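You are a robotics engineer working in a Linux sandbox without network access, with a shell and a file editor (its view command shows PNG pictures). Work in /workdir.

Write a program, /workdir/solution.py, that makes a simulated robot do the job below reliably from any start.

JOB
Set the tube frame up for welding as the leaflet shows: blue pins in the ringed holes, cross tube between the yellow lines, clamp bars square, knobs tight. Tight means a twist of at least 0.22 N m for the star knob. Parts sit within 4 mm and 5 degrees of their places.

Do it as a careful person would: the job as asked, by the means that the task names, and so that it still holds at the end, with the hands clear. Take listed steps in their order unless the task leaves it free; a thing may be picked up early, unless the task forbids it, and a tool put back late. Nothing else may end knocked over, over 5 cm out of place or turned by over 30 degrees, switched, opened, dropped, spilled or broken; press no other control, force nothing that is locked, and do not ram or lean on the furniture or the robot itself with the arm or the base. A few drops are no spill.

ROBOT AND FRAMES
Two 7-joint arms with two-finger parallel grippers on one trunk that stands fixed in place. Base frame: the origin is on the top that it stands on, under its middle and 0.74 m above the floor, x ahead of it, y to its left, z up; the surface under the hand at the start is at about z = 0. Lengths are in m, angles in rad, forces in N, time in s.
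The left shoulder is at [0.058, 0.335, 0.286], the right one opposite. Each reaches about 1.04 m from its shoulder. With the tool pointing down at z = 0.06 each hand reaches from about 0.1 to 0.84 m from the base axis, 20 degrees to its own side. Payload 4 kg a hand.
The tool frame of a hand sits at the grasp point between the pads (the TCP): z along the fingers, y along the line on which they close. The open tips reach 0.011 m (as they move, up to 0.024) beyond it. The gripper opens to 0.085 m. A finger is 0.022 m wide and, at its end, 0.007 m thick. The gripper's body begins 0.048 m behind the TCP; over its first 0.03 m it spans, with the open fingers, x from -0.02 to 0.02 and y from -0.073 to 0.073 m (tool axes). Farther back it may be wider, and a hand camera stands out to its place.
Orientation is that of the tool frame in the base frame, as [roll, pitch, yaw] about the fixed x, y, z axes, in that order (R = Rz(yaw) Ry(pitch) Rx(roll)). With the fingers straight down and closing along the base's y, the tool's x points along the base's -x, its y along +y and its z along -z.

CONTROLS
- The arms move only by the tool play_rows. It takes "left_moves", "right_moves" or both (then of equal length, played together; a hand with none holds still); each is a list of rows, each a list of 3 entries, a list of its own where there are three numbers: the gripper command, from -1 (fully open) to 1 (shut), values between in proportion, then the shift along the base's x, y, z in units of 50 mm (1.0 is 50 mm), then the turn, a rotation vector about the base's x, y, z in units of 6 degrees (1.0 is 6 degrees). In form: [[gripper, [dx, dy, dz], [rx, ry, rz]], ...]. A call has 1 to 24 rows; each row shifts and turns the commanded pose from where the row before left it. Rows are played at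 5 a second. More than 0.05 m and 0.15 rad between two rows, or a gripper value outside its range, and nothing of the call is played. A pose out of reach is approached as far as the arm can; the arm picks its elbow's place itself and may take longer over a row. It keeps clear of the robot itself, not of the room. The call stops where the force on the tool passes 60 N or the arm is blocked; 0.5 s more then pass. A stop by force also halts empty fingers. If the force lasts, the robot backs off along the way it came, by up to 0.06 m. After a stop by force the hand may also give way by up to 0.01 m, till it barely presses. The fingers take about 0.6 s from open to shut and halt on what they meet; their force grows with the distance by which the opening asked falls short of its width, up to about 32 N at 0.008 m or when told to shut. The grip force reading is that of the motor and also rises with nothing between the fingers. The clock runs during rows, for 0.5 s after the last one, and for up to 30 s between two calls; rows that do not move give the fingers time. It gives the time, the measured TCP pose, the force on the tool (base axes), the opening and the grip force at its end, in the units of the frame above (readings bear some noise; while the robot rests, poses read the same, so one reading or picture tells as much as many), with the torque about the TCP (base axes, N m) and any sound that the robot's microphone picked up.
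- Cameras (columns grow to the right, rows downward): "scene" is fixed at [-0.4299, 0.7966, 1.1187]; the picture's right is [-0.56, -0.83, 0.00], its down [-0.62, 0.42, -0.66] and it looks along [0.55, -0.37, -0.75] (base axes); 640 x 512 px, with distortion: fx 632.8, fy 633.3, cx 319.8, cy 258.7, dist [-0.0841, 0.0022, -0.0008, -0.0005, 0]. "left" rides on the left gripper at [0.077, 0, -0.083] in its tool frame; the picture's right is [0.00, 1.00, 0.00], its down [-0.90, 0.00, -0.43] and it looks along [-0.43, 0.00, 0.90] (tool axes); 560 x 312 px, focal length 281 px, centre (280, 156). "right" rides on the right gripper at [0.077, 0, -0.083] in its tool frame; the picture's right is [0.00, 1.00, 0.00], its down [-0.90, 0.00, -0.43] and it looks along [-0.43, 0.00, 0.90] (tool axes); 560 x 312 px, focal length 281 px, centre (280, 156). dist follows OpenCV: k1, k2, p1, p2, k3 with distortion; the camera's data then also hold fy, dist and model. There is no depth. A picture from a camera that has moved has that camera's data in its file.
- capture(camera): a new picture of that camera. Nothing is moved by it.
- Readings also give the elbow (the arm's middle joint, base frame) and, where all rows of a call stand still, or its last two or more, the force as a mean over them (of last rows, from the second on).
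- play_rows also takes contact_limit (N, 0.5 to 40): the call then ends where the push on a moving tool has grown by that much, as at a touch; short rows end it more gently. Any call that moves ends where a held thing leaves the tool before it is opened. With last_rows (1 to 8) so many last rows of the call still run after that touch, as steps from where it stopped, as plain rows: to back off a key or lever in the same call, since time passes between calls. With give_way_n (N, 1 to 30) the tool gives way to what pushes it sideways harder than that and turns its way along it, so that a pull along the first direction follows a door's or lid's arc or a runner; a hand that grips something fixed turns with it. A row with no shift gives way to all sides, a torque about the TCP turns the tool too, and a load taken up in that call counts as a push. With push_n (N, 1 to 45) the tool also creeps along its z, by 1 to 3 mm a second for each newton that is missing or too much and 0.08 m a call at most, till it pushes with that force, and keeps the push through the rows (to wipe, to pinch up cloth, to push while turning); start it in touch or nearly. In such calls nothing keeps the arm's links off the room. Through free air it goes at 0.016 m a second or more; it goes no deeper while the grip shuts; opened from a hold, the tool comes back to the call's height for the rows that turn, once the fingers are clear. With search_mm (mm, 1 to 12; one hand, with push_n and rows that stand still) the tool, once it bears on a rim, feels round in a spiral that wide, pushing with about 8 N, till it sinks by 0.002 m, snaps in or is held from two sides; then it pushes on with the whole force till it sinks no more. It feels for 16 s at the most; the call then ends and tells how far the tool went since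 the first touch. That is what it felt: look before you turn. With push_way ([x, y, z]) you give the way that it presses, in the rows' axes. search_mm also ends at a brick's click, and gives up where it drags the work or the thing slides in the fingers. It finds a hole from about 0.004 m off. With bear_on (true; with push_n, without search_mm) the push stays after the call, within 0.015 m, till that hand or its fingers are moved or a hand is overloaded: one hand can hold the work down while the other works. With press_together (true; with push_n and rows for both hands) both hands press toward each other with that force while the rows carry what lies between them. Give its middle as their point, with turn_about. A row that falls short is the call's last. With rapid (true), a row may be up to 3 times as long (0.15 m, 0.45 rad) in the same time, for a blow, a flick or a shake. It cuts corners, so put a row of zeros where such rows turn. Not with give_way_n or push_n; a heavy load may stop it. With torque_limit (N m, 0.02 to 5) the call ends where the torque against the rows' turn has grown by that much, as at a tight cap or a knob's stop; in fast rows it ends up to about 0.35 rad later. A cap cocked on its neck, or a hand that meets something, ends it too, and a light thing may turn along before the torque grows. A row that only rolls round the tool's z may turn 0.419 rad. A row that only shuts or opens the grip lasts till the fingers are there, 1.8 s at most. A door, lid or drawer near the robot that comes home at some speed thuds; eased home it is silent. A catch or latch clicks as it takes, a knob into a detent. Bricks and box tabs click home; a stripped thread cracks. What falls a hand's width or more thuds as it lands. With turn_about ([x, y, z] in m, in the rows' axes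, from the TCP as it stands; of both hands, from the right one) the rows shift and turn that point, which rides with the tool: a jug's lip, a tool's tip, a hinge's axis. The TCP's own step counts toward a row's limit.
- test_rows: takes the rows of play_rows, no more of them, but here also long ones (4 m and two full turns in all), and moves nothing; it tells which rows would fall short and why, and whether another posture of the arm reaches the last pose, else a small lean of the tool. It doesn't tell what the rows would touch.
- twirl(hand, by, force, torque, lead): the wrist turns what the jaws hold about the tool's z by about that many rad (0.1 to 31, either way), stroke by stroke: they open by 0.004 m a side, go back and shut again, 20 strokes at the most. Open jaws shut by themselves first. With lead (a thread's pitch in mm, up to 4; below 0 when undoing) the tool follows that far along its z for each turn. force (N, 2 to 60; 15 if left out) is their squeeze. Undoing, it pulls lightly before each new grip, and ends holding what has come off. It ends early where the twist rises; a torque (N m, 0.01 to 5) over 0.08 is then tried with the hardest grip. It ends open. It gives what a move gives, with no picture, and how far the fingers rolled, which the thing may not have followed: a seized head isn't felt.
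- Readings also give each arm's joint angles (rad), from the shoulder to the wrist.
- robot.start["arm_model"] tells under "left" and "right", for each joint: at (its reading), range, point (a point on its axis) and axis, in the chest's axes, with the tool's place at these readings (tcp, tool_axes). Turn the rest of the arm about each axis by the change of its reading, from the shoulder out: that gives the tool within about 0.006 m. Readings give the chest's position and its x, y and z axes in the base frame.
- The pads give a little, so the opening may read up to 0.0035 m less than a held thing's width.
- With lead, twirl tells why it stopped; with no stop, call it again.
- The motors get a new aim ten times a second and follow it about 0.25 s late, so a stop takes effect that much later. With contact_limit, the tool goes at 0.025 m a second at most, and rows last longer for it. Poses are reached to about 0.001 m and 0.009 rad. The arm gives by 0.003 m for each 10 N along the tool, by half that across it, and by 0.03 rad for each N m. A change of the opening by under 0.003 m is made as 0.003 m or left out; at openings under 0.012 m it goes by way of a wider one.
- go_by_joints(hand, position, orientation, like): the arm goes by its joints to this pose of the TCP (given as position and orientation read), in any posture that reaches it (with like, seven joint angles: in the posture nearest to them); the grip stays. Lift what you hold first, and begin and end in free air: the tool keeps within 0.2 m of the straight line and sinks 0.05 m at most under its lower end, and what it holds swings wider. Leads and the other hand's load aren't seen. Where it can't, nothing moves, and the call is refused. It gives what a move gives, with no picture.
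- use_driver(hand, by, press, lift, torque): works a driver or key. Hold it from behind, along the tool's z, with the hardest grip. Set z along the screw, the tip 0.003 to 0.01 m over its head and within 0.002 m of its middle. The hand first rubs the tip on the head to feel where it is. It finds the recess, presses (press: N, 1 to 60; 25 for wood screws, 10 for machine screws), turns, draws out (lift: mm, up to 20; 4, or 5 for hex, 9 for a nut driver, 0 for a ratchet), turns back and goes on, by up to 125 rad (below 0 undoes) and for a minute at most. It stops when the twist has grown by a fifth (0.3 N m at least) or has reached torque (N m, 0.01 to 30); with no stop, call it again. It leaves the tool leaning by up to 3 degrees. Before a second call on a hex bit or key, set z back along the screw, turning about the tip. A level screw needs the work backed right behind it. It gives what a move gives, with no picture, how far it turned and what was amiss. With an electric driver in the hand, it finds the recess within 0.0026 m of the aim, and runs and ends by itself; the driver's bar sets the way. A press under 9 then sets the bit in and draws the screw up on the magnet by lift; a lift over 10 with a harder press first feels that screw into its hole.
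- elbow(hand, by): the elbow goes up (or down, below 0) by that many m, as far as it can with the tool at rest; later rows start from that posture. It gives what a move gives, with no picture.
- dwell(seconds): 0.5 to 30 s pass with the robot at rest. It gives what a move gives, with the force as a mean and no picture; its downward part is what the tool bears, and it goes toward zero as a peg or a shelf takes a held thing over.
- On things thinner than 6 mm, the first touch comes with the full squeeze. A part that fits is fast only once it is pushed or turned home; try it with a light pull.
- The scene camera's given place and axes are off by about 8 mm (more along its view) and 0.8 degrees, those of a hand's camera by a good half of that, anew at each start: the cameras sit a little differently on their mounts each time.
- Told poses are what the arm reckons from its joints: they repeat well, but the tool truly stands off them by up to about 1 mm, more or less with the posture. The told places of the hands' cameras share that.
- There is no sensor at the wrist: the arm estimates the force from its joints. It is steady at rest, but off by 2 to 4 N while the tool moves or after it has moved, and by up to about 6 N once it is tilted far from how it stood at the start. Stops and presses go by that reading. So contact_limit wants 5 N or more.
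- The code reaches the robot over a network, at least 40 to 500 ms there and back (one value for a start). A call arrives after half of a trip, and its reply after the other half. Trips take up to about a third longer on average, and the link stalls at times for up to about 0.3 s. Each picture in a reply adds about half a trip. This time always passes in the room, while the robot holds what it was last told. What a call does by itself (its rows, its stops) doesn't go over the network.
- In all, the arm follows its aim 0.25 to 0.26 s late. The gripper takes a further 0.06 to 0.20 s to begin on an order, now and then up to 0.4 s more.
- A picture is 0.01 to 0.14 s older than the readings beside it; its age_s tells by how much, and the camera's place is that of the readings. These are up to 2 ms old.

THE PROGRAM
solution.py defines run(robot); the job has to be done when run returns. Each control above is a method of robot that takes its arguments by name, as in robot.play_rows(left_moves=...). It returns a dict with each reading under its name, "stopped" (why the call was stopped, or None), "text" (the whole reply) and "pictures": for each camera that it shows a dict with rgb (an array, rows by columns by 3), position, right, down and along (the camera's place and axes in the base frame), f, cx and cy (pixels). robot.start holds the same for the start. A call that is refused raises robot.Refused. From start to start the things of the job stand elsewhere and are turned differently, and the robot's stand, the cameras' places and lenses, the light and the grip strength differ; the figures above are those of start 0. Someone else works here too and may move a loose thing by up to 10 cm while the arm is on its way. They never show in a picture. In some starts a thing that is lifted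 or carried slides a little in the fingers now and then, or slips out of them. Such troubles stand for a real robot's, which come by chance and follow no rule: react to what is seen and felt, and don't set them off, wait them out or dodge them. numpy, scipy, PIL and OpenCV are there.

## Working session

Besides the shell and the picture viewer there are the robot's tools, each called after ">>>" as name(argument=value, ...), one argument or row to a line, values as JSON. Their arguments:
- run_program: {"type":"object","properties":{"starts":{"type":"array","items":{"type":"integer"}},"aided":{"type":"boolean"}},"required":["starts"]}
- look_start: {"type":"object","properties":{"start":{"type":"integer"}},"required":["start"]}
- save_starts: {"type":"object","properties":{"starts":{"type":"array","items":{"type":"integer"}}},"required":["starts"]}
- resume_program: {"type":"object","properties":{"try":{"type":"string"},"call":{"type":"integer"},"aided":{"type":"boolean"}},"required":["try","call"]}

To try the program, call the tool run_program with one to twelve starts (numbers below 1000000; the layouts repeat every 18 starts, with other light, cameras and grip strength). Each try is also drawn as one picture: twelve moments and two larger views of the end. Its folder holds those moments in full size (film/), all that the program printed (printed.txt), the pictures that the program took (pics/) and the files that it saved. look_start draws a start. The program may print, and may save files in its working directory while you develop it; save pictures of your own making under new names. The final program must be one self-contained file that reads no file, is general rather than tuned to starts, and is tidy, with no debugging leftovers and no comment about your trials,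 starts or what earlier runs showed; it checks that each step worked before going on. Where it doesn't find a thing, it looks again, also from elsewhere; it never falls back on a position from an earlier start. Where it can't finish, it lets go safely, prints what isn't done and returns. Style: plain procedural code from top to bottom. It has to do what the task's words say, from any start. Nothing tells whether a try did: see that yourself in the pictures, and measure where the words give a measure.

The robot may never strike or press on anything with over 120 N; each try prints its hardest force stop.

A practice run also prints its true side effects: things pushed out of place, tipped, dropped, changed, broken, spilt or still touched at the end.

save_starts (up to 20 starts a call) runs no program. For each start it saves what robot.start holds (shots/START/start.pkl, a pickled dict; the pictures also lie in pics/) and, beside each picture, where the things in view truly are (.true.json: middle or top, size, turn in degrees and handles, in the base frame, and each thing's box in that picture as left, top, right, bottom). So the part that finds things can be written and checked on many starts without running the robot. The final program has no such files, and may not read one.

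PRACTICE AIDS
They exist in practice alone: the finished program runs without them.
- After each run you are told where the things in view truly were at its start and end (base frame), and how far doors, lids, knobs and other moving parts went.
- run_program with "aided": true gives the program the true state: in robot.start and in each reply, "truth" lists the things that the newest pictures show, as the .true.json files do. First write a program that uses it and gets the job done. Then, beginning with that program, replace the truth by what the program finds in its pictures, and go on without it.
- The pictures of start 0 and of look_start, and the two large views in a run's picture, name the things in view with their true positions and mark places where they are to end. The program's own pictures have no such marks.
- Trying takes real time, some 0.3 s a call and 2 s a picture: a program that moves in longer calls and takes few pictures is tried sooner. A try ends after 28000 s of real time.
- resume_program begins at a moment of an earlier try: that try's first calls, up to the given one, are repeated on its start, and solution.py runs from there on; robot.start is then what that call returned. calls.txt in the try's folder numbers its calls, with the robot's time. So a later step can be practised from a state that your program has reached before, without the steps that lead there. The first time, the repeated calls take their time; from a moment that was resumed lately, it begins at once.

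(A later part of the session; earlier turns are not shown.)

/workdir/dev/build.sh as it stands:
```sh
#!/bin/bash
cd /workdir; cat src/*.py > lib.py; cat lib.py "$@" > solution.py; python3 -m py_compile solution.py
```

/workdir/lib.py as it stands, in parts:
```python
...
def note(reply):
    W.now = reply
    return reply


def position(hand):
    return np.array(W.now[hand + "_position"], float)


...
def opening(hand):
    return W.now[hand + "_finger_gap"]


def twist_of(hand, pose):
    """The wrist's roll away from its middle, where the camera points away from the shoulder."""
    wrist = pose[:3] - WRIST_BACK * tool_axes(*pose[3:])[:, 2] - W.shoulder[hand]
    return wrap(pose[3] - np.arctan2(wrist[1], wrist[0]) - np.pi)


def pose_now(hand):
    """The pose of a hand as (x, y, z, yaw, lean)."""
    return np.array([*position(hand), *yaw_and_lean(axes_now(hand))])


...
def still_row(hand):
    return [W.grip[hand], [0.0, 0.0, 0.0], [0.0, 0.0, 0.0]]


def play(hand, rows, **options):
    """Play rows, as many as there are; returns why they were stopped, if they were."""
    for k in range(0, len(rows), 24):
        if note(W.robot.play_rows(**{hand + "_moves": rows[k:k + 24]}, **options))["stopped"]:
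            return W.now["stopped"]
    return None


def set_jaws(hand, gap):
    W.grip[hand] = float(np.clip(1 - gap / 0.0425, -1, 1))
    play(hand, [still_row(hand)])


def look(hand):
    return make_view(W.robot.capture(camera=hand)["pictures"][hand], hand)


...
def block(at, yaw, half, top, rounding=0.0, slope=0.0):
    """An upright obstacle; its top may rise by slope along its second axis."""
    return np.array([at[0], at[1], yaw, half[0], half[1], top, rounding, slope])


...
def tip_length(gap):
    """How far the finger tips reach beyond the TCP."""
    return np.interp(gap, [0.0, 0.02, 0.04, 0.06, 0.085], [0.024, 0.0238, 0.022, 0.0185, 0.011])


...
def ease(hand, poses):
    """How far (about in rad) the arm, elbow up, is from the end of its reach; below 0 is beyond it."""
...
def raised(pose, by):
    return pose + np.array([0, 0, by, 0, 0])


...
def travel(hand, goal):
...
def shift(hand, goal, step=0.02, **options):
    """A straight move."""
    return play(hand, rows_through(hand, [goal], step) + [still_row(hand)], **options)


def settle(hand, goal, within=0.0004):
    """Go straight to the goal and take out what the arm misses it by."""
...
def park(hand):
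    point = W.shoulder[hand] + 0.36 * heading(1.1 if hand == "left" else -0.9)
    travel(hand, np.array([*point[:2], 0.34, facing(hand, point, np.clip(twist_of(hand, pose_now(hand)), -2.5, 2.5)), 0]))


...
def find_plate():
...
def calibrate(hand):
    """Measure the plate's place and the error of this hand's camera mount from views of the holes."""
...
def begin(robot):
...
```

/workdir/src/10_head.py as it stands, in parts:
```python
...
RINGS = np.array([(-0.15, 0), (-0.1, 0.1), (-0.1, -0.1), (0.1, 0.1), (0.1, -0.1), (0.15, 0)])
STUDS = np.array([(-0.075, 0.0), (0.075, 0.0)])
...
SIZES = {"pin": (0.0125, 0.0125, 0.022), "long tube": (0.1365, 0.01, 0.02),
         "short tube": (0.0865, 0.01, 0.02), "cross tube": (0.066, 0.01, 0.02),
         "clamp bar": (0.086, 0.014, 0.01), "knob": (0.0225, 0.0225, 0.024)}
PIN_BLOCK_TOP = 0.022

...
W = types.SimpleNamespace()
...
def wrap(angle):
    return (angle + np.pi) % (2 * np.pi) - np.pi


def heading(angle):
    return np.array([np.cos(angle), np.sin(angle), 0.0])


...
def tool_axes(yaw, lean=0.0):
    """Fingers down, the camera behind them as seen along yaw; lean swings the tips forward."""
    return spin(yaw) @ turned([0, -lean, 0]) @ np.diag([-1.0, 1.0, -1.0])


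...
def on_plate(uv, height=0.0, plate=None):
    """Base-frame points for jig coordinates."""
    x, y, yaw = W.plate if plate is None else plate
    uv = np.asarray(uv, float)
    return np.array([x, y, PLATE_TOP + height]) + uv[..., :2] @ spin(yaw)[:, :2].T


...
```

```bash
cd /workdir; grep -v ">>" runs/006_start1/printed.txt | cut -c1-150 | head -32; ls runs/006_start1/pics/*.png | tr '\n' ' ' | sed 's#runs/006_start1/pics/##g'
cat > dev/mont.py <<'E'
import sys,glob,cv2,numpy as np
run=sys.argv[1]; fs=sorted(glob.glob(f'/workdir/runs/{run}/pics/*.png'),key=lambda f:(int(f.split('/')[-1].split('_')[0]),f))
cols=3
ims=[]
for a in sys.argv[2:]:
    if ':' in a:
        lo,hi=a.split(':'); sel=fs[int(lo or 0):int(hi) if hi else None]
    elif a[0]=='n': sel=[f for f in fs if int(f.split('/')[-1].split('_')[0])==int(a[1:])]
    else: sel=[fs[int(a)]]
    for f in sel:
        im=cv2.resize(cv2.imread(f),(560,312)); cv2.putText(im,f.split('/')[-1][:-4],(4,14),0,0.5,(0,255,255),1); ims.append(im)
while len(ims)%cols: ims.append(ims[0]*0)
cv2.imwrite('/workdir/view/a.png',np.vstack([np.hstack(ims[k:k+cols]) for k in range(0,len(ims),cols)]))
E
python3 dev/mont.py 006_start1 11:18 22:24
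```

```text
cal right [  378.52   140.66 -1781.56    -1.3      1.57     5.01     6.66     2.21   -10.68] [27, 20, 23, 25, 23, 25, 21] 0.19774272857983483
[1.504, 0.983, 1.18, 1.306, -0.895, 1.407, -2.1]
touch 0.060 t 50.6 [ 0.3001  0.1326  0.0549 -0.2096  0.    ] F [1.2, 1.7, 0.6] T [-0.21, 0.26, 0.01] gap 0.0604 0.5 stopped in row 13 (right hand): th
touch 0.040 t 56.2 [ 0.2995  0.1318  0.0584 -0.2096  0.    ] F [0.7, 2.8, 1.0] T [-0.53, 0.2, -0.01] gap 0.0405 0.2 stopped in row 9 (right hand): the
touch 0.025 t 61.9 [ 0.2999  0.1319  0.0597 -0.2096 -0.002 ] F [0.9, 1.7, -0.2] T [-0.33, 0.23, 0.14] gap 0.0253 0.3 stopped in row 10 (right hand): t
touch 0.000 t 67.7 [ 0.2994  0.1318  0.0599 -0.2096 -0.002 ] F [-1.5, 4.3, 0.8] T [-0.72, -0.37, 0.14] gap 0.0 22.3 stopped in row 10 (right hand): th
at pin t 83.3 [ 0.3941 -0.1041  0.0507 -0.1446  0.003 ] F [0.3, 2.9, -0.5] T [-0.3, 0.01, -0.07] gap 0.0456 0.0 None
shut t 85.5 [ 0.3942 -0.1038  0.0508 -0.1446 -0.003 ] F [-1.0, 2.1, -0.4] T [-0.43, -0.23, 0.11] gap 0.0243 30.9 None
lift t 87.4 [ 0.3939 -0.1042  0.0534 -0.1446  0.005 ] F [-0.5, 2.9, -2.8] T [-0.56, -0.2, -0.18] gap 0.0243 31.4 None
lift t 88.9 [ 0.3943 -0.1037  0.0617 -0.1536 -0.003 ] F [-1.7, 3.6, -2.6] T [-0.6, -0.26, 0.07] gap 0.0243 31.0 None
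lift t 91.6 [ 0.3943 -0.1039  0.1007 -0.1446 -0.    ] F [-1.6, 2.7, -3.9] T [-0.28, -0.25, 0.01] gap 0.0243 30.8 None
over t 99.2 [ 0.3471 -0.0063  0.085   0.1026 -0.002 ] F [-0.9, 1.8, -2.2] T [-0.33, -0.07, 0.13] gap 0.0243 30.4 None
down t 103.6 [ 0.3476 -0.0062  0.0647  0.1096  0.002 ] F [1.6, 2.2, 1.2] T [-0.58, -0.02, -0.06] gap 0.0243 30.8 stopped in row 14 (right hand): the f
open t 104.9 [ 0.3475 -0.0063  0.0646  0.1096  0.002 ] F [0.0, 2.4, 0.7] T [-0.53, -0.05, -0.09] gap 0.0395 0.1 None
at pin t 117.5 [ 0.3748 -0.1582  0.0506 -0.2426 -0.    ] F [0.3, 3.7, 0.2] T [-0.53, -0.07, 0.07] gap 0.0448 0.1 None
shut t 119.7 [ 0.3747 -0.1582  0.0504 -0.2426 -0.    ] F [0.4, 3.7, 0.3] T [-0.55, -0.05, 0.08] gap 0.0249 30.8 None
lift t 121.6 [ 0.3754 -0.1581  0.0534 -0.2426 -0.    ] F [-0.9, 4.1, -2.9] T [-0.71, -0.16, 0.09] gap 0.0249 30.8 None
lift t 123.1 [ 0.3748 -0.158   0.0628 -0.2426 -0.    ] F [-0.6, 2.7, -2.9] T [-0.47, -0.14, -0.2] gap 0.0249 30.4 None
lift t 125.8 [ 0.3745 -0.1585  0.1001 -0.2426 -0.    ] F [-1.7, 3.2, -3.6] T [-0.4, -0.21, -0.08] gap 0.0249 30.6 None
over t 137.7 [ 0.4562  0.022   0.0854 -0.0136  0.007 ] F [0.0, 3.2, -2.4] T [-0.41, 0.0, -0.07] gap 0.0249 31.2 None
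down t 141.9 [ 0.4565  0.0219  0.0645 -0.0136 -0.002 ] F [-0.4, 2.6, 1.1] T [-0.31, 0.13, -0.04] gap 0.0249 30.9 stopped in row 14 (right hand): the f
open t 143.4 [ 0.4566  0.0219  0.0644 -0.0136 -0.002 ] F [0.0, 3.0, 0.6] T [-0.31, 0.14, -0.06] gap 0.0395 0.1 None
at pin t 159.5 [ 0.3553 -0.2133  0.0506 -0.3626  0.004 ] F [0.9, 4.1, -1.8] T [-0.7, 0.2, 0.05] gap 0.0448 0.1 None
shut t 162.2 [ 0.3555 -0.2132  0.0505 -0.3626 -0.002 ] F [-0.8, 3.5, -1.3] T [-0.5, -0.09, 0.1] gap 0.0249 31.6 None
lift t 164.1 [ 0.3547 -0.2128  0.054  -0.3626  0.004 ] F [-0.9, 2.7, -2.2] T [-0.44, -0.3, -0.13] gap 0.0249 31.2 None
lift t 165.6 [ 0.3545 -0.2129  0.0617 -0.3626  0.004 ] F [-0.1, 4.2, -2.8] T [-0.47, -0.06, 0.0] gap 0.0249 30.8 None
lift t 168.3 [ 0.3555 -0.2134  0.1009 -0.3626 -0.009 ] F [0.2, 2.7, -3.3] T [-0.43, 0.17, -0.09] gap 0.0249 30.8 None
over t 175.5 [ 0.2619  0.0641  0.0849  0.3626 -0.    ] F [-1.0, 3.3, -1.3] T [-0.62, -0.22, 0.24] gap 0.0249 30.8 None
down t 179.9 [ 0.2612  0.0639  0.0643  0.3546 -0.002 ] F [-1.8, 1.9, 1.3] T [-0.51, -0.1, -0.05] gap 0.0249 30.7 stopped in row 14 (right hand): the f
open t 181.2 [ 0.2613  0.0639  0.0643  0.3546 -0.002 ] F [-0.9, 2.4, 0.8] T [-0.51, -0.2, -0.04] gap 0.0401 0.0 None
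at pin t 196.8 [ 0.4506 -0.1237  0.0504 -0.2516 -0.003 ] F [0.7, 3.8, -1.5] T [-0.65, 0.09, 0.03] gap 0.0448 0.0 None
shut t 198.9 [ 0.4506 -0.1236  0.0504 -0.2516 -0.003 ] F [0.8, 3.8, -1.3] T [-0.66, 0.11, 0.05] gap 0.0249 30.9 None
000_left.png 000_right.png 000_scene.png 004_right.png 006_right.png 009_right.png 011_right.png 014_right.png 016_right.png 019_right.png 021_right.png 046_right.png 055_right.png 057_right.png 062_right.png 065_right.png 069_right.png 075_right.png 079_right.png 085_right.png 087_right.png 092_right.png 094_right.png 102_right.png 107_right.png 111_right.png 119_right.png 121_right.png 126_right.png 128_right.png 131_right.png 136_right.png 139_right.png 147_right.png 149_right.png 154_right.png 156_right.png 164_right.png 170_right.png 
```

View /workdir/view/a.png

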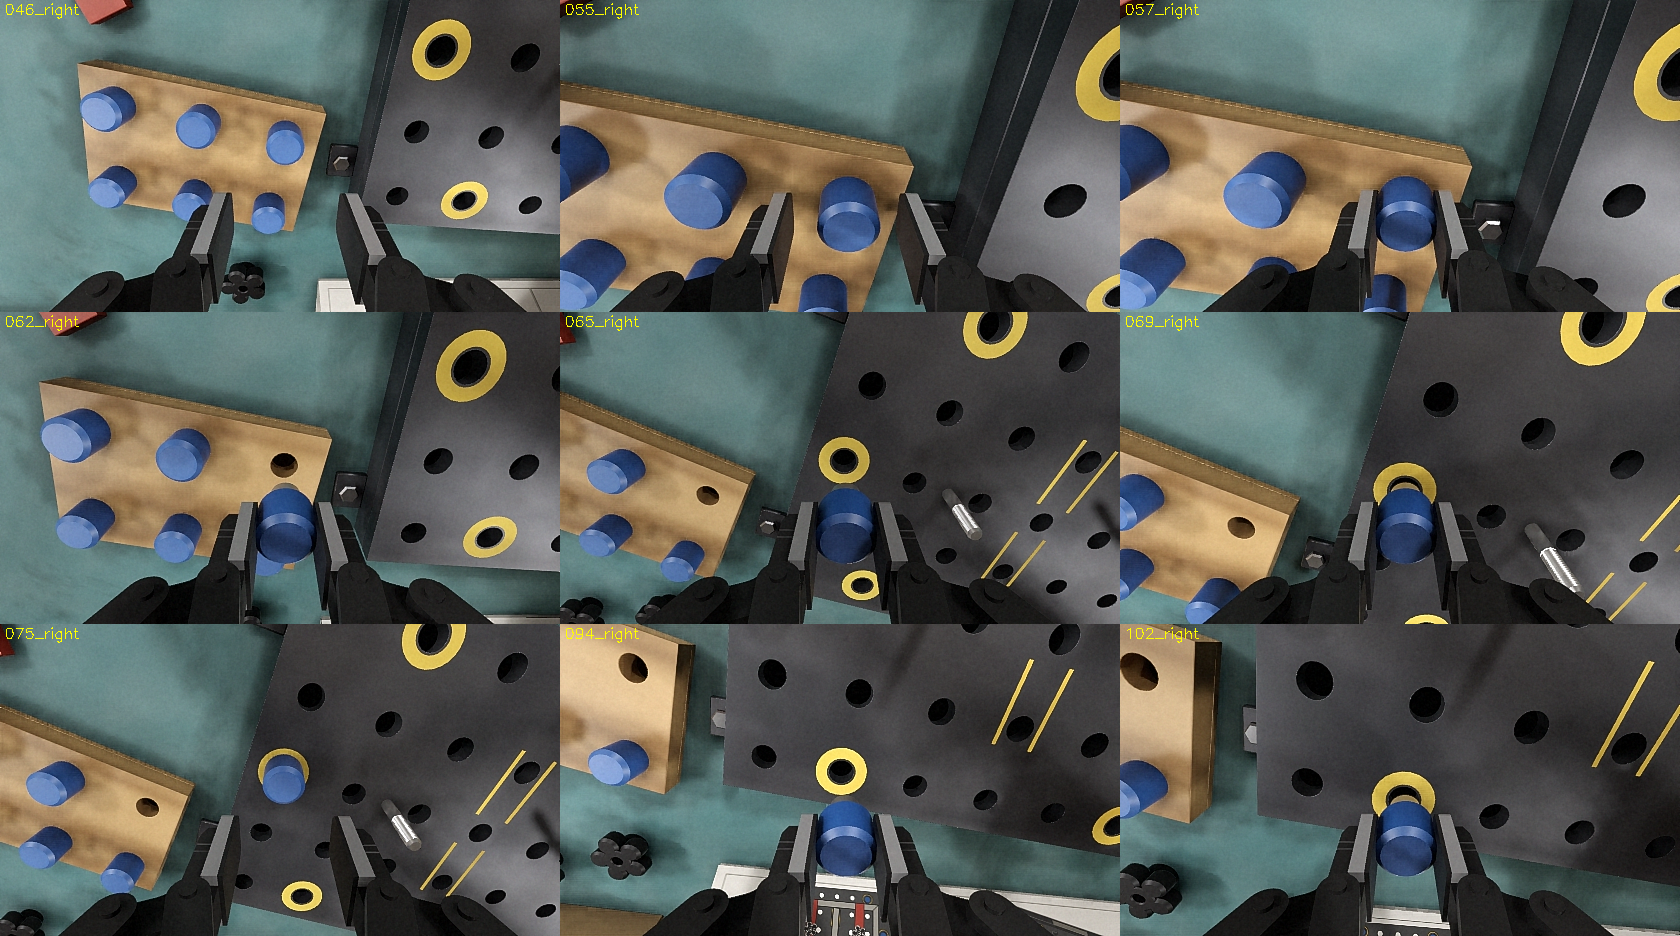

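```bash
cd /workdir
cat > src/70_grasp.py <<'E'

# ---------------------------------------------------------------- holds

def new_part(kind, at, yaw=0.0):
    """A part by the middle of its underside (a pin: of its head)."""
    return types.SimpleNamespace(kind=kind, at=np.array(at, float), yaw=float(yaw))


def new_hold(kind, along, turn, lean):
    """How a part sits in the fingers: its place in the tool frame, and the tool's yaw and lean when it is level."""
    tip = tip_length(2 * SIZES[kind][1])
    height = SOLE[kind] + tip * np.cos(lean) + 0.011 * abs(np.sin(lean))
    tcp = np.array([along, 0, height]) - (tip - 0.007) * np.sin(lean) * heading(turn)
    return types.SimpleNamespace(offset=-tcp @ tool_axes(turn, lean), turn=turn, lean=lean, along=along)


def pose_for(hold, part):
    yaw = wrap(part.yaw + hold.turn)
    return np.array([*(part.at - tool_axes(yaw, hold.lean) @ hold.offset), yaw, hold.lean])


def load_balls(kind, hold):
    length, width, height = SIZES[kind]
    if kind == "pin":
        balls = [(0, 0, 0.011, 0.0125), (0, 0, -0.008, 0.008)]
    else:
        balls = [(x, 0, height / 2, width) for x in np.linspace(width - length, length - width, int(length / width) | 1)]
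    balls = np.array(balls)
    balls[:, :3] = hold.offset + balls[:, :3] @ tool_axes(hold.turn, hold.lean)
    return balls

E
sed -i 's/^PIN_BLOCK_TOP = 0.022/PIN_BLOCK_TOP = 0.022\nSOLE = {"pin": 0.004, "long tube": 0.004, "short tube": 0.004, "cross tube": 0.004, "clamp bar": 0.002, "knob": 0.007}/' src/10_head.py
cat > dev/common.py <<'E'
import pickle
np.set_printoptions(precision=4,suppress=True,linewidth=150)
def st(h,tag=''):
    print(tag,'t',W.now['t'],pose_now(h),'F',W.now[h+'_force'],'Tz',W.now[h+'_ft_torque'][2],'gap',opening(h),W.now[h+'_finger_force'],str(W.now['stopped'])[:70])
def extra():
    print('   >>',[l for l in W.now['text'].split('\n') if not l.startswith(('left_','right_','chest','t:','left j','right j'))])
KIND={'stop pin':'pin','long mitred tube':'long tube','short mitred tube':'short tube','cross tube':'cross tube','clamp bar':'clamp bar','star knob':'knob'}
def true_parts(truth):
    out=[]
    for t in truth:
        if t['name'] in KIND:
            k=KIND[t['name']]; z=t['foot_top_z'][1]-SIZES[k][2]
            out.append(new_part(k,[*t['centre'][:2],z],np.radians(t['yaw'])+(np.pi/2 if k=='clamp bar' else np.pi if 'tube' in k else 0)))
    return out
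E
cat > dev/t3.py <<'E'
def simple(h,part,goal,alongs,gap):
    best=None
    for along in alongs:
        for turn in ((0,np.pi) if part.kind not in('pin',) else np.arange(12)*np.pi/6):
            for lean in (0,0.2,-0.2,0.4,-0.4):
                hold=new_hold(part.kind,along,turn,lean)
                for flip in ((0,np.pi) if part.kind in('cross tube','clamp bar') else np.arange(12)*np.pi/6 if part.kind in('pin','knob') else (0,)):
                    g=new_part(part.kind,goal.at,goal.yaw+flip)
                    a,b=pose_for(hold,part),pose_for(hold,g)
                    ps=np.array([a,raised(a,0.08),b,raised(b,0.06)])
                    e=ease(h,ps).min()
                    sc=min(e,0.3)-abs(lean)*1.0-0.02*abs(twist_of(h,a)-twist_of(h,b))-0.02*abs(twist_of(h,a)-twist_of(h,pose_now(h)))-(10 if e<0 else 0)-0.05*np.cos(b[3]-W.plate[2]+np.pi/2)
                    if best is None or sc>best[0]: best=(sc,hold,a,b,g)
    _,hold,a,b,g=best
    print(part.kind,hold.along,hold.turn,hold.lean,best[0])
    set_jaws(h,gap); travel(h,raised(a,0.09)); look(h); shift(h,raised(a,0.03)); settle(h,a); st(h,'at'); 
    set_jaws(h,0); W.parts.remove(part); W.load[h]=load_balls(part.kind,hold)
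    shift(h,raised(a,0.08),0.01); st(h,'lifted')
    travel(h,raised(b,0.06)); 
    if part.kind!='pin': look(h)
    settle(h,raised(b,{'clamp bar':0.03,'knob':0.004}.get(part.kind,0.026)))
    if part.kind!='pin': look(h)
    shift(h,raised(b,-0.004),0.002,contact_limit=10); st(h,'down %.4f'%(position(h)[2]-b[2]))
    if position(h)[2]>b[2]+0.004:
        play(h,[still_row(h)]*3,push_n=12,search_mm=4); st(h,'search %.4f'%(position(h)[2]-b[2])); extra()
    if part.kind=='knob':
        look(h)
        for k in range(6):
            note(W.robot.twirl(hand=h,by=15,lead=1.25,torque=0.3)); st(h,'twirl'); extra(); look(h)
            if W.now['stopped']: break
    set_jaws(h,2*SIZES[part.kind][1]+0.012); W.load[h]=None; W.parts.append(g)
    shift(h,raised(b,0.09)); look(h)
def run(robot):
    begin(robot)
    W.parts=true_parts(robot.start['truth'])
    park('left'); find_plate(); calibrate('right')
    of=lambda k:[p for p in W.parts if p.kind==k]
    for p,ring in zip(of('pin'),RINGS): simple('right',p,new_part('pin',on_plate(ring)),[0],0.045)
    park('right'); calibrate('left'); y=W.plate[2]
    for p,s in zip(of('long tube'),(1,-1)): simple('left',p,new_part(p.kind,on_plate((0,s*0.0768)),y+(0 if s>0 else np.pi)),[0],0.04)
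    for p,s in zip(of('short tube'),(1,-1)): simple('left',p,new_part(p.kind,on_plate((s*0.127,0)),y-s*np.pi/2),[-0.028,0.028],0.04)
    simple('left',of('cross tube')[0],new_part('cross tube',on_plate((0,0)),y+np.pi/2),[0],0.04)
    park('left'); W.plate=W.plate_for['right']
    for p,s in zip(of('clamp bar'),STUDS): simple('right',p,new_part(p.kind,on_plate(s,0.02),y+np.pi/2),[0],0.05)
    for p,s in zip(of('knob'),STUDS): simple('right',p,new_part(p.kind,on_plate(s,0.044),0),[0],0.065)
    travel('right',np.array([*on_plate((0,-0.03))[:2],0.25,y+np.pi/2,-0.3])); look('right')
E
dev/build.sh dev/common.py dev/t3.py
```

```text
(no output)
```

>>> run_program(
  starts=[1],
  aided=true,
)

```text
start 1: the program crashed; ended at 458 s after 227 calls; force stops 0; side effects: none; picture: runs/007_start1/film.png
truly, at the start (base frame, m): stop pin middle [0.394, -0.104, 0.025], turned -109.0 degrees; stop pin middle [0.375, -0.158, 0.025], turned -109.0 degrees; stop pin middle [0.355, -0.213, 0.025], turned -109.0 degrees; stop pin middle [0.45, -0.124, 0.025], turned -109.0 degrees; stop pin middle [0.431, -0.178, 0.025], turned -109.0 degrees; stop pin middle [0.412, -0.233, 0.025], turned -109.0 degrees; long mitred tube middle [0.499, 0.549, 0.01], turned -12.0 degrees; short mitred tube middle [0.387, 0.427, 0.01], turned -88.0 degrees; clamp bar middle [0.218, -0.225, 0.005], turned -76.0 degrees; long mitred tube middle [0.545, 0.653, 0.01], turned -11.0 degrees; short mitred tube middle [0.52, 0.41, 0.01], turned -83.0 degrees; clamp bar middle [0.301, -0.38, 0.005], turned -92.0 degrees; cross tube middle [0.596, 0.4, 0.01], turned -110.0 degrees; star knob middle [0.54, -0.164, 0.012], turned -94.0 degrees; star knob middle [0.554,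 -0.246, 0.012], turned -93.0 degrees; beech pin block middle [0.403, -0.168, 0.011], turned -109.0 degrees
truly, at the end (base frame, m): stop pin middle [0.411, 0.286, 0.039], turned 59.0 degrees; stop pin middle [0.499, 0.216, 0.039], turned 0.0 degrees; stop pin middle [0.303, 0.259, 0.039], turned -60.0 degrees; stop pin middle [0.456, 0.021, 0.039], turned -90.0 degrees; stop pin middle [0.26, 0.064, 0.039], turned -58.0 degrees; stop pin middle [0.347, -0.007, 0.039], turned -60.0 degrees; long mitred tube middle [0.455, 0.123, 0.046], turned 78.0 degrees; short mitred tube middle [0.353, 0.015, 0.046], turned -12.0 degrees; clamp bar middle [0.218, -0.225, 0.005], turned -76.0 degrees; long mitred tube middle [0.304, 0.156, 0.046], turned -102.0 degrees; short mitred tube middle [0.408, 0.264, 0.046], turned 168.0 degrees; clamp bar middle [0.301, -0.38, 0.005], turned -92.0 degrees; cross tube middle [0.595, 0.361, 0.01], turned -146.0 degrees; star knob middle [0.54, -0.164, 0.012], turned -94.0 degrees; star knob middle [0.554, -0.246, 0.012], turned -93.0 degrees; leaflet middle [0.683, 0.105, 0.133], turned -98.0 degrees
 0.4543  0.1238  0.0631 -1.7876  0.    ] F [0.2, 1.4, 5.7] Tz 0.06 gap 0.0199 31.1 None
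long tube 0 3.141592653589793 0 0.1123755806228688
at t 328.7 [ 0.5451  0.6523  0.0276 -0.1956 -0.    ] F [1.5, 1.4, 1.0] Tz -0.11 gap 0.0405 0.1 None
lifted t 333.2 [ 0.5446  0.6534  0.1082 -0.1936 -0.007 ] F [3.3, 0.3, -1.4] Tz 0.0 gap 0.0199 31.1 None
down 0.0004 t 349.6 [ 0.3035  0.1566  0.0642 -1.7856  0.    ] F [2.8, 0.5, -2.0] Tz -0.04 gap 0.0199 30.8 stopped in row 17 (left hand): the force on the tool changed by as muc
short tube 0.028 3.141592653589793 0 0.06657320945272024
at t 365.0 [ 0.3863  0.455   0.0271 -1.5336  0.002 ] F [2.7, 0.5, 0.9] Tz 0.02 gap 0.0405 0.0 None
lifted t 369.4 [ 0.3857  0.455   0.1087 -1.5336 -0.003 ] F [3.9, 1.5, -2.0] Tz -0.01 gap 0.0199 30.4 None
down -0.0006 t 387.5 [ 0.3253  0.0216  0.0632 -0.2146  0.003 ] F [2.8, -1.1, -0.6] Tz -0.03 gap 0.0199 31.4 stopped in row 16 (left hand): the force on the tool changed by as muc
short tube 0.028 3.141592653589793 0 0.12286821285827275
at t 416.4 [ 0.5167  0.4375  0.0274 -1.4476  0.    ] F [2.2, 0.9, 0.3] Tz 0.05 gap 0.0405 0.0 None
lifted t 420.9 [ 0.5172  0.4379  0.1081 -1.4466 -0.    ] F [2.4, 2.2, -0.6] Tz -0.16 gap 0.0199 30.6 None
down -0.0003 t 432.7 [ 0.4345  0.2581  0.0635  2.9266 -0.    ] F [2.3, -0.1, 1.8] Tz -0.14 gap 0.0199 30.3 stopped in row 16 (left hand): the force on the tool changed by as muc
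cross tube 0 3.141592653589793 0 0.1771654117441851
at t 451.6 [ 0.5959  0.3997  0.0277 -1.9246  0.005 ] F [1.6, 0.1, 1.1] Tz -0.03 gap 0.0405 0.1 None
lifted t 455.8 [ 0.596   0.3999  0.1082 -1.9166  0.006 ] F [2.1, 0.9, -1.1] Tz -0.2 gap 0.0199 31.3 None
Traceback (most recent call last):
  File "solution.py", line 585, in run
    simple('left',of('cross tube')[0],new_part('cross tube',on_plate((0,0)),y+np.pi/2),[0],0.04)
    ~~~~~~^^^^^^^^^^^^^^^^^^^^^^^^^^^^^^^^^^^^^^^^^^^^^^^^^^^^^^^^^^^^^^^^^^^^^^^^^^^^^^^^^^^^^^
  File "solution.py", line 562, in simple
    travel(h,raised(b,0.06));
    ~~~~~~^^^^^^^^^^^^^^^^^^
  File "solution.py", line 419, in travel
    raise Trouble("the %s hand was stopped: %s" % (hand, stop))
<run_path>.Trouble: the left hand was stopped: stopped in row 6 (left hand): the held thing left the tool; the commanded pose is now the measured one
```

```bash
cd /workdir; grep -E "^(down|search|cal)" runs/007_start1/printed.txt | cut -c1-130; python3 dev/mont.py 007_start1 -17:-13 -9:-1; tail -12 runs/007_start1/calls.txt
```

```text
cal right [  378.54   140.63 -1781.64    -1.36     1.72     5.01     7.05     2.21   -10.69] [27, 20, 24, 25, 23, 25, 21] 0.174053
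down 0.0002 t 65.6 [ 0.4099  0.2846  0.0653 -1.5659 -0.199 ] F [-2.3, 4.8, 6.1] Tz -0.1 gap 0.0249 30.9 None
down 0.0133 t 94.5 [ 0.4941  0.2171  0.0784 -0.0009  0.199 ] F [0.3, 1.5, -0.7] Tz 0.09 gap 0.0249 30.6 stopped in row 10 (right h
search 0.0004 t 103.2 [0.4941 0.2154 0.0655 0.0053 0.2062] F [-0.5, 2.6, 0.4] Tz 0.04 gap 0.0249 30.4 stopped in row 3 (right hand
down -0.0001 t 140.6 [0.3019 0.2593 0.0632 0.0016 0.002 ] F [-0.9, 0.2, 6.2] Tz 0.01 gap 0.0249 30.6 None
down -0.0000 t 168.8 [ 0.4554  0.022   0.0633 -0.5216  0.005 ] F [-1.4, 1.1, 8.5] Tz -0.02 gap 0.0249 30.7 None
down 0.0021 t 200.5 [ 0.2601  0.0637  0.0654 -0.0056  0.002 ] F [1.0, 1.3, 0.5] Tz -0.02 gap 0.0243 30.6 stopped in row 15 (right 
down -0.0000 t 227.8 [ 0.3479 -0.0059  0.0633  0.0016 -0.002 ] F [-1.4, 1.6, 2.3] Tz -0.05 gap 0.0249 30.8 stopped in row 17 (righ
cal left [  379.05   140.18 -1784.41     0.44     0.15    -7.67     2.06    -1.04     2.87] [24, 22, 14, 20, 23, 19, 23] 0.1429856
down -0.0007 t 307.4 [ 0.4543  0.1238  0.0631 -1.7876  0.    ] F [0.2, 1.4, 5.7] Tz 0.06 gap 0.0199 31.1 None
down 0.0004 t 349.6 [ 0.3035  0.1566  0.0642 -1.7856  0.    ] F [2.8, 0.5, -2.0] Tz -0.04 gap 0.0199 30.8 stopped in row 17 (left 
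down -0.0006 t 387.5 [ 0.3253  0.0216  0.0632 -0.2146  0.003 ] F [2.8, -1.1, -0.6] Tz -0.03 gap 0.0199 31.4 stopped in row 16 (lef
down -0.0003 t 432.7 [ 0.4345  0.2581  0.0635  2.9266 -0.    ] F [2.3, -0.1, 1.8] Tz -0.14 gap 0.0199 30.3 stopped in row 16 (left
216 438.3 s play_rows
217 442.4 s play_rows
218 442.8 s capture
219 444.8 s play_rows
220 446.3 s play_rows
221 447.6 s play_rows
222 448.9 s play_rows
223 450.2 s play_rows
224 451.6 s play_rows
225 453.1 s play_rows
226 455.8 s play_rows
227 457.8 s play_rows
```

View /workdir/view/a.png

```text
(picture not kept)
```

```bash
cd /workdir
python3 - <<'E'
s=open('/workdir/dev/t3.py').read()
s=s[:s.index('def run(robot)')]+'''def run(robot):
    begin(robot); W.grip['left']=1.0
    W.plate=np.array([379.05,140.18,-1784.41])/1000; y=W.plate[2]
    W.plate_for['right']=np.array([378.54,140.63,-1781.64])/1000
    W.parts=[new_part('cross tube',[0.595,0.361,0],np.radians(-146)),new_part('clamp bar',[0.218,-0.225,0],np.radians(14)),new_part('clamp bar',[0.301,-0.38,0],np.radians(-2)),
       new_part('knob',[0.54,-0.164,0],np.radians(-94)),new_part('knob',[0.554,-0.246,0],np.radians(-93))]
    W.scenery=[block(W.plate,y,(0.17,0.115),0.06)]
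    of=lambda k:[p for p in W.parts if p.kind==k]
    simple('left',of('cross tube')[0],new_part('cross tube',on_plate((0,0)),y+np.pi/2),[0],0.04)
    park('left'); W.plate=W.plate_for['right']
    for p,s in zip(of('clamp bar'),STUDS): simple('right',p,new_part(p.kind,on_plate(s,0.02),y+np.pi/2),[0],0.05)
    for p,s in zip(of('knob'),STUDS): simple('right',p,new_part(p.kind,on_plate(s,0.044),0),[0],0.065)
    travel('right',np.array([*on_plate((0,-0.03))[:2],0.25,y+np.pi/2,-0.3])); look('right')
'''
s=s.replace("(0,0.2,-0.2,0.4,-0.4)","(0,0.2,-0.2,0.4,-0.4) if part.kind!='knob' else (0,)")
open('/workdir/dev/t4.py','w').write(s)
E
dev/build.sh dev/common.py dev/t4.py
```

```text
(no output)
```

>>> resume_program(
  try="007_start1",
  call=227,
  aided=true,
)

```text
start 1: the program ran to its end; ended at 878 s after 122 calls; force stops 0; side effects: none; picture: runs/008_start1/film.png
truly, at the start (base frame, m): stop pin middle [0.394, -0.104, 0.025], turned -109.0 degrees; stop pin middle [0.375, -0.158, 0.025], turned -109.0 degrees; stop pin middle [0.355, -0.213, 0.025], turned -109.0 degrees; stop pin middle [0.45, -0.124, 0.025], turned -109.0 degrees; stop pin middle [0.431, -0.178, 0.025], turned -109.0 degrees; stop pin middle [0.412, -0.233, 0.025], turned -109.0 degrees; long mitred tube middle [0.499, 0.549, 0.01], turned -12.0 degrees; short mitred tube middle [0.387, 0.427, 0.01], turned -88.0 degrees; clamp bar middle [0.218, -0.225, 0.005], turned -76.0 degrees; long mitred tube middle [0.545, 0.653, 0.01], turned -11.0 degrees; short mitred tube middle [0.52, 0.41, 0.01], turned -83.0 degrees; clamp bar middle [0.301, -0.38, 0.005], turned -92.0 degrees; cross tube middle [0.596, 0.4, 0.01], turned -110.0 degrees; star knob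 middle [0.54, -0.164, 0.012], turned -94.0 degrees; star knob middle [0.554, -0.246, 0.012], turned -93.0 degrees; beech pin block middle [0.403, -0.168, 0.011], turned -109.0 degrees
truly, at the end (base frame, m): stop pin middle [0.411, 0.286, 0.039], turned 59.0 degrees; stop pin middle [0.499, 0.216, 0.039], turned 0.0 degrees; stop pin middle [0.303, 0.259, 0.039], turned -60.0 degrees; stop pin middle [0.456, 0.021, 0.039], turned -90.0 degrees; stop pin middle [0.26, 0.064, 0.039], turned -58.0 degrees; stop pin middle [0.347, -0.007, 0.039], turned -60.0 degrees; long mitred tube middle [0.455, 0.123, 0.046], turned 78.0 degrees; short mitred tube middle [0.353, 0.015, 0.046], turned -12.0 degrees; clamp bar middle [0.396, 0.214, 0.061], turned 78.0 degrees; long mitred tube middle [0.304, 0.156, 0.046], turned -102.0 degrees; short mitred tube middle [0.408, 0.264, 0.046], turned 168.0 degrees; clamp bar middle [0.364, 0.067, 0.061], turned 78.0 degrees; cross tube middle [0.379, 0.14, 0.046], turned 168.0 degrees; star knob middle [0.396, 0.214, 0.078], turned 64.0 degrees; star knob middle [0.564, -0.285, 0.012], turned -44.0 degrees; leaflet middle [0.683, 0.105, 0.133], turned -98.0 degrees
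 [ 0.2242 -0.2235  0.0273 -2.9     0.396 ] F [-1.3, 4.9, -1.3] Tz 0.43 gap 0.0496 0.0 None
lifted t 514.7 [ 0.2239 -0.224   0.1074 -2.9002  0.401 ] F [0.6, 4.7, -6.2] Tz 0.46 gap 0.0279 30.6 None
down -0.0004 t 529.2 [ 0.3881  0.2152  0.0831 -0.2114  0.4   ] F [-1.9, 1.1, 3.7] Tz -0.14 gap 0.0279 30.9 None
clamp bar 0 3.141592653589793 0.2 -0.02520745298075771
at t 553.6 [ 0.3044 -0.3803  0.027   3.1023  0.202 ] F [-2.2, 2.6, -0.9] Tz 0.3 gap 0.0503 0.0 None
lifted t 557.9 [ 0.3039 -0.3802  0.1069  3.1039  0.202 ] F [-1.6, 3.7, -3.5] Tz 0.19 gap 0.0279 30.5 None
down 0.0002 t 579.5 [ 0.3595  0.0683  0.083  -0.2139  0.199 ] F [-0.9, 2.9, -2.4] Tz -0.04 gap 0.0279 30.9 stopped in row 19 (right hand): the force on the tool changed by as mu
knob 0 0 0 0.32458561528459884
at t 599.8 [ 0.5411 -0.1636  0.0286 -1.6426 -0.005 ] F [-0.5, 4.1, -0.9] Tz 0.0 gap 0.0655 0.0 None
lifted t 604.5 [ 0.5397 -0.1645  0.1085 -1.6406 -0.002 ] F [-1.0, 3.1, -2.1] Tz -0.06 gap 0.0431 30.1 None
down 0.0011 t 617.8 [ 0.3944  0.2141  0.1092 -0.5236  0.004 ] F [-0.5, 1.8, 0.5] Tz 0.0 gap 0.0431 30.6 stopped in row 6 (right hand): the force on the tool changed by as muc
twirl t 682.9 [ 0.3948  0.2134  0.1061 -2.9616 -0.    ] F [-1.3, 4.5, -1.2] Tz 0.08 gap 0.064 0.0 None
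   >> ['fingers rolled: 14.992', 'strokes: 6']
twirl t 748.3 [ 0.3946  0.2142  0.1036  1.0486 -0.004 ] F [-1.6, 2.6, -0.9] Tz 0.03 gap 0.064 0.1 None
   >> ['fingers rolled: 14.835', 'strokes: 6']
twirl t 808.9 [0.3948 0.2138 0.1015 1.0487 0.009 ] F [-1.3, 4.2, 0.3] Tz -0.06 gap 0.064 0.1 None
   >> ['fingers rolled: 12.566', 'strokes: 5']
twirl t 831.0 [ 0.3947  0.2139  0.1012 -2.0976 -0.007 ] F [-0.5, 2.9, -0.3] Tz -0.07 gap 0.064 0.1 the twist at the wrist rose to the torque asked for
   >> ['fingers rolled: 0.017', 'strokes: 2', 'stopped: the twist at the wrist rose to the torque asked for']
knob 0 0 0 0.3357118857946879
at t 852.6 [ 0.5538 -0.2458  0.0275 -1.6216  0.002 ] F [0.4, 4.9, -1.0] Tz 0.07 gap 0.0648 0.0 None
lifted t 857.6 [ 0.5544 -0.2457  0.1079 -1.6306 -0.005 ] F [-0.2, 4.1, -2.6] Tz -0.07 gap 0.0167 2.5 stopped in row 10 (right hand): the held thing left the tool; the comm
down -0.0030 t 866.3 [ 0.3627  0.0672  0.1051 -0.5216 -0.002 ] F [-1.4, 1.8, 3.6] Tz 0.11 gap 0.0 24.6 None
twirl t 869.3 [ 0.3627  0.0672  0.1052 -0.5236 -0.    ] F [-0.4, 2.4, 1.2] Tz 0.11 gap 0.0 25.0 the jaws are shut, and hold nothing
   >> ['fingers rolled: 0.0', 'strokes: 0', 'stopped: the jaws are shut, and hold nothing']
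```

```bash
cd /workdir; head -8 runs/008_start1/printed.txt | cut -c1-140; ls runs/008_start1/pics/*.png | wc -l; python3 dev/mont.py 008_start1 -26:-24 -23:-20 -15:-9 -1
```

```text
cross tube 0 0 0 0.20455041084501796
at t 470.3 [ 0.5947  0.3611  0.0277 -2.5486  0.    ] F [1.9, 0.1, 0.9] Tz -0.13 gap 0.0401 0.0 None
lifted t 474.8 [ 0.595   0.3613  0.1081 -2.5486  0.    ] F [2.0, 0.5, -2.5] Tz -0.11 gap 0.0199 30.7 None
down 0.0000 t 485.2 [ 0.379   0.1405  0.0638  2.9286 -0.002 ] F [2.7, 1.5, 1.5] Tz -0.14 gap 0.0199 30.7 stopped in row 17 (left hand): the 
clamp bar 0 3.141592653589793 0.4 -0.1383549318555805
at t 510.2 [ 0.2242 -0.2235  0.0273 -2.9     0.396 ] F [-1.3, 4.9, -1.3] Tz 0.43 gap 0.0496 0.0 None
lifted t 514.7 [ 0.2239 -0.224   0.1074 -2.9002  0.401 ] F [0.6, 4.7, -6.2] Tz 0.46 gap 0.0279 30.6 None
down -0.0004 t 529.2 [ 0.3881  0.2152  0.0831 -0.2114  0.4   ] F [-1.9, 1.1, 3.7] Tz -0.14 gap 0.0279 30.9 None
28
```

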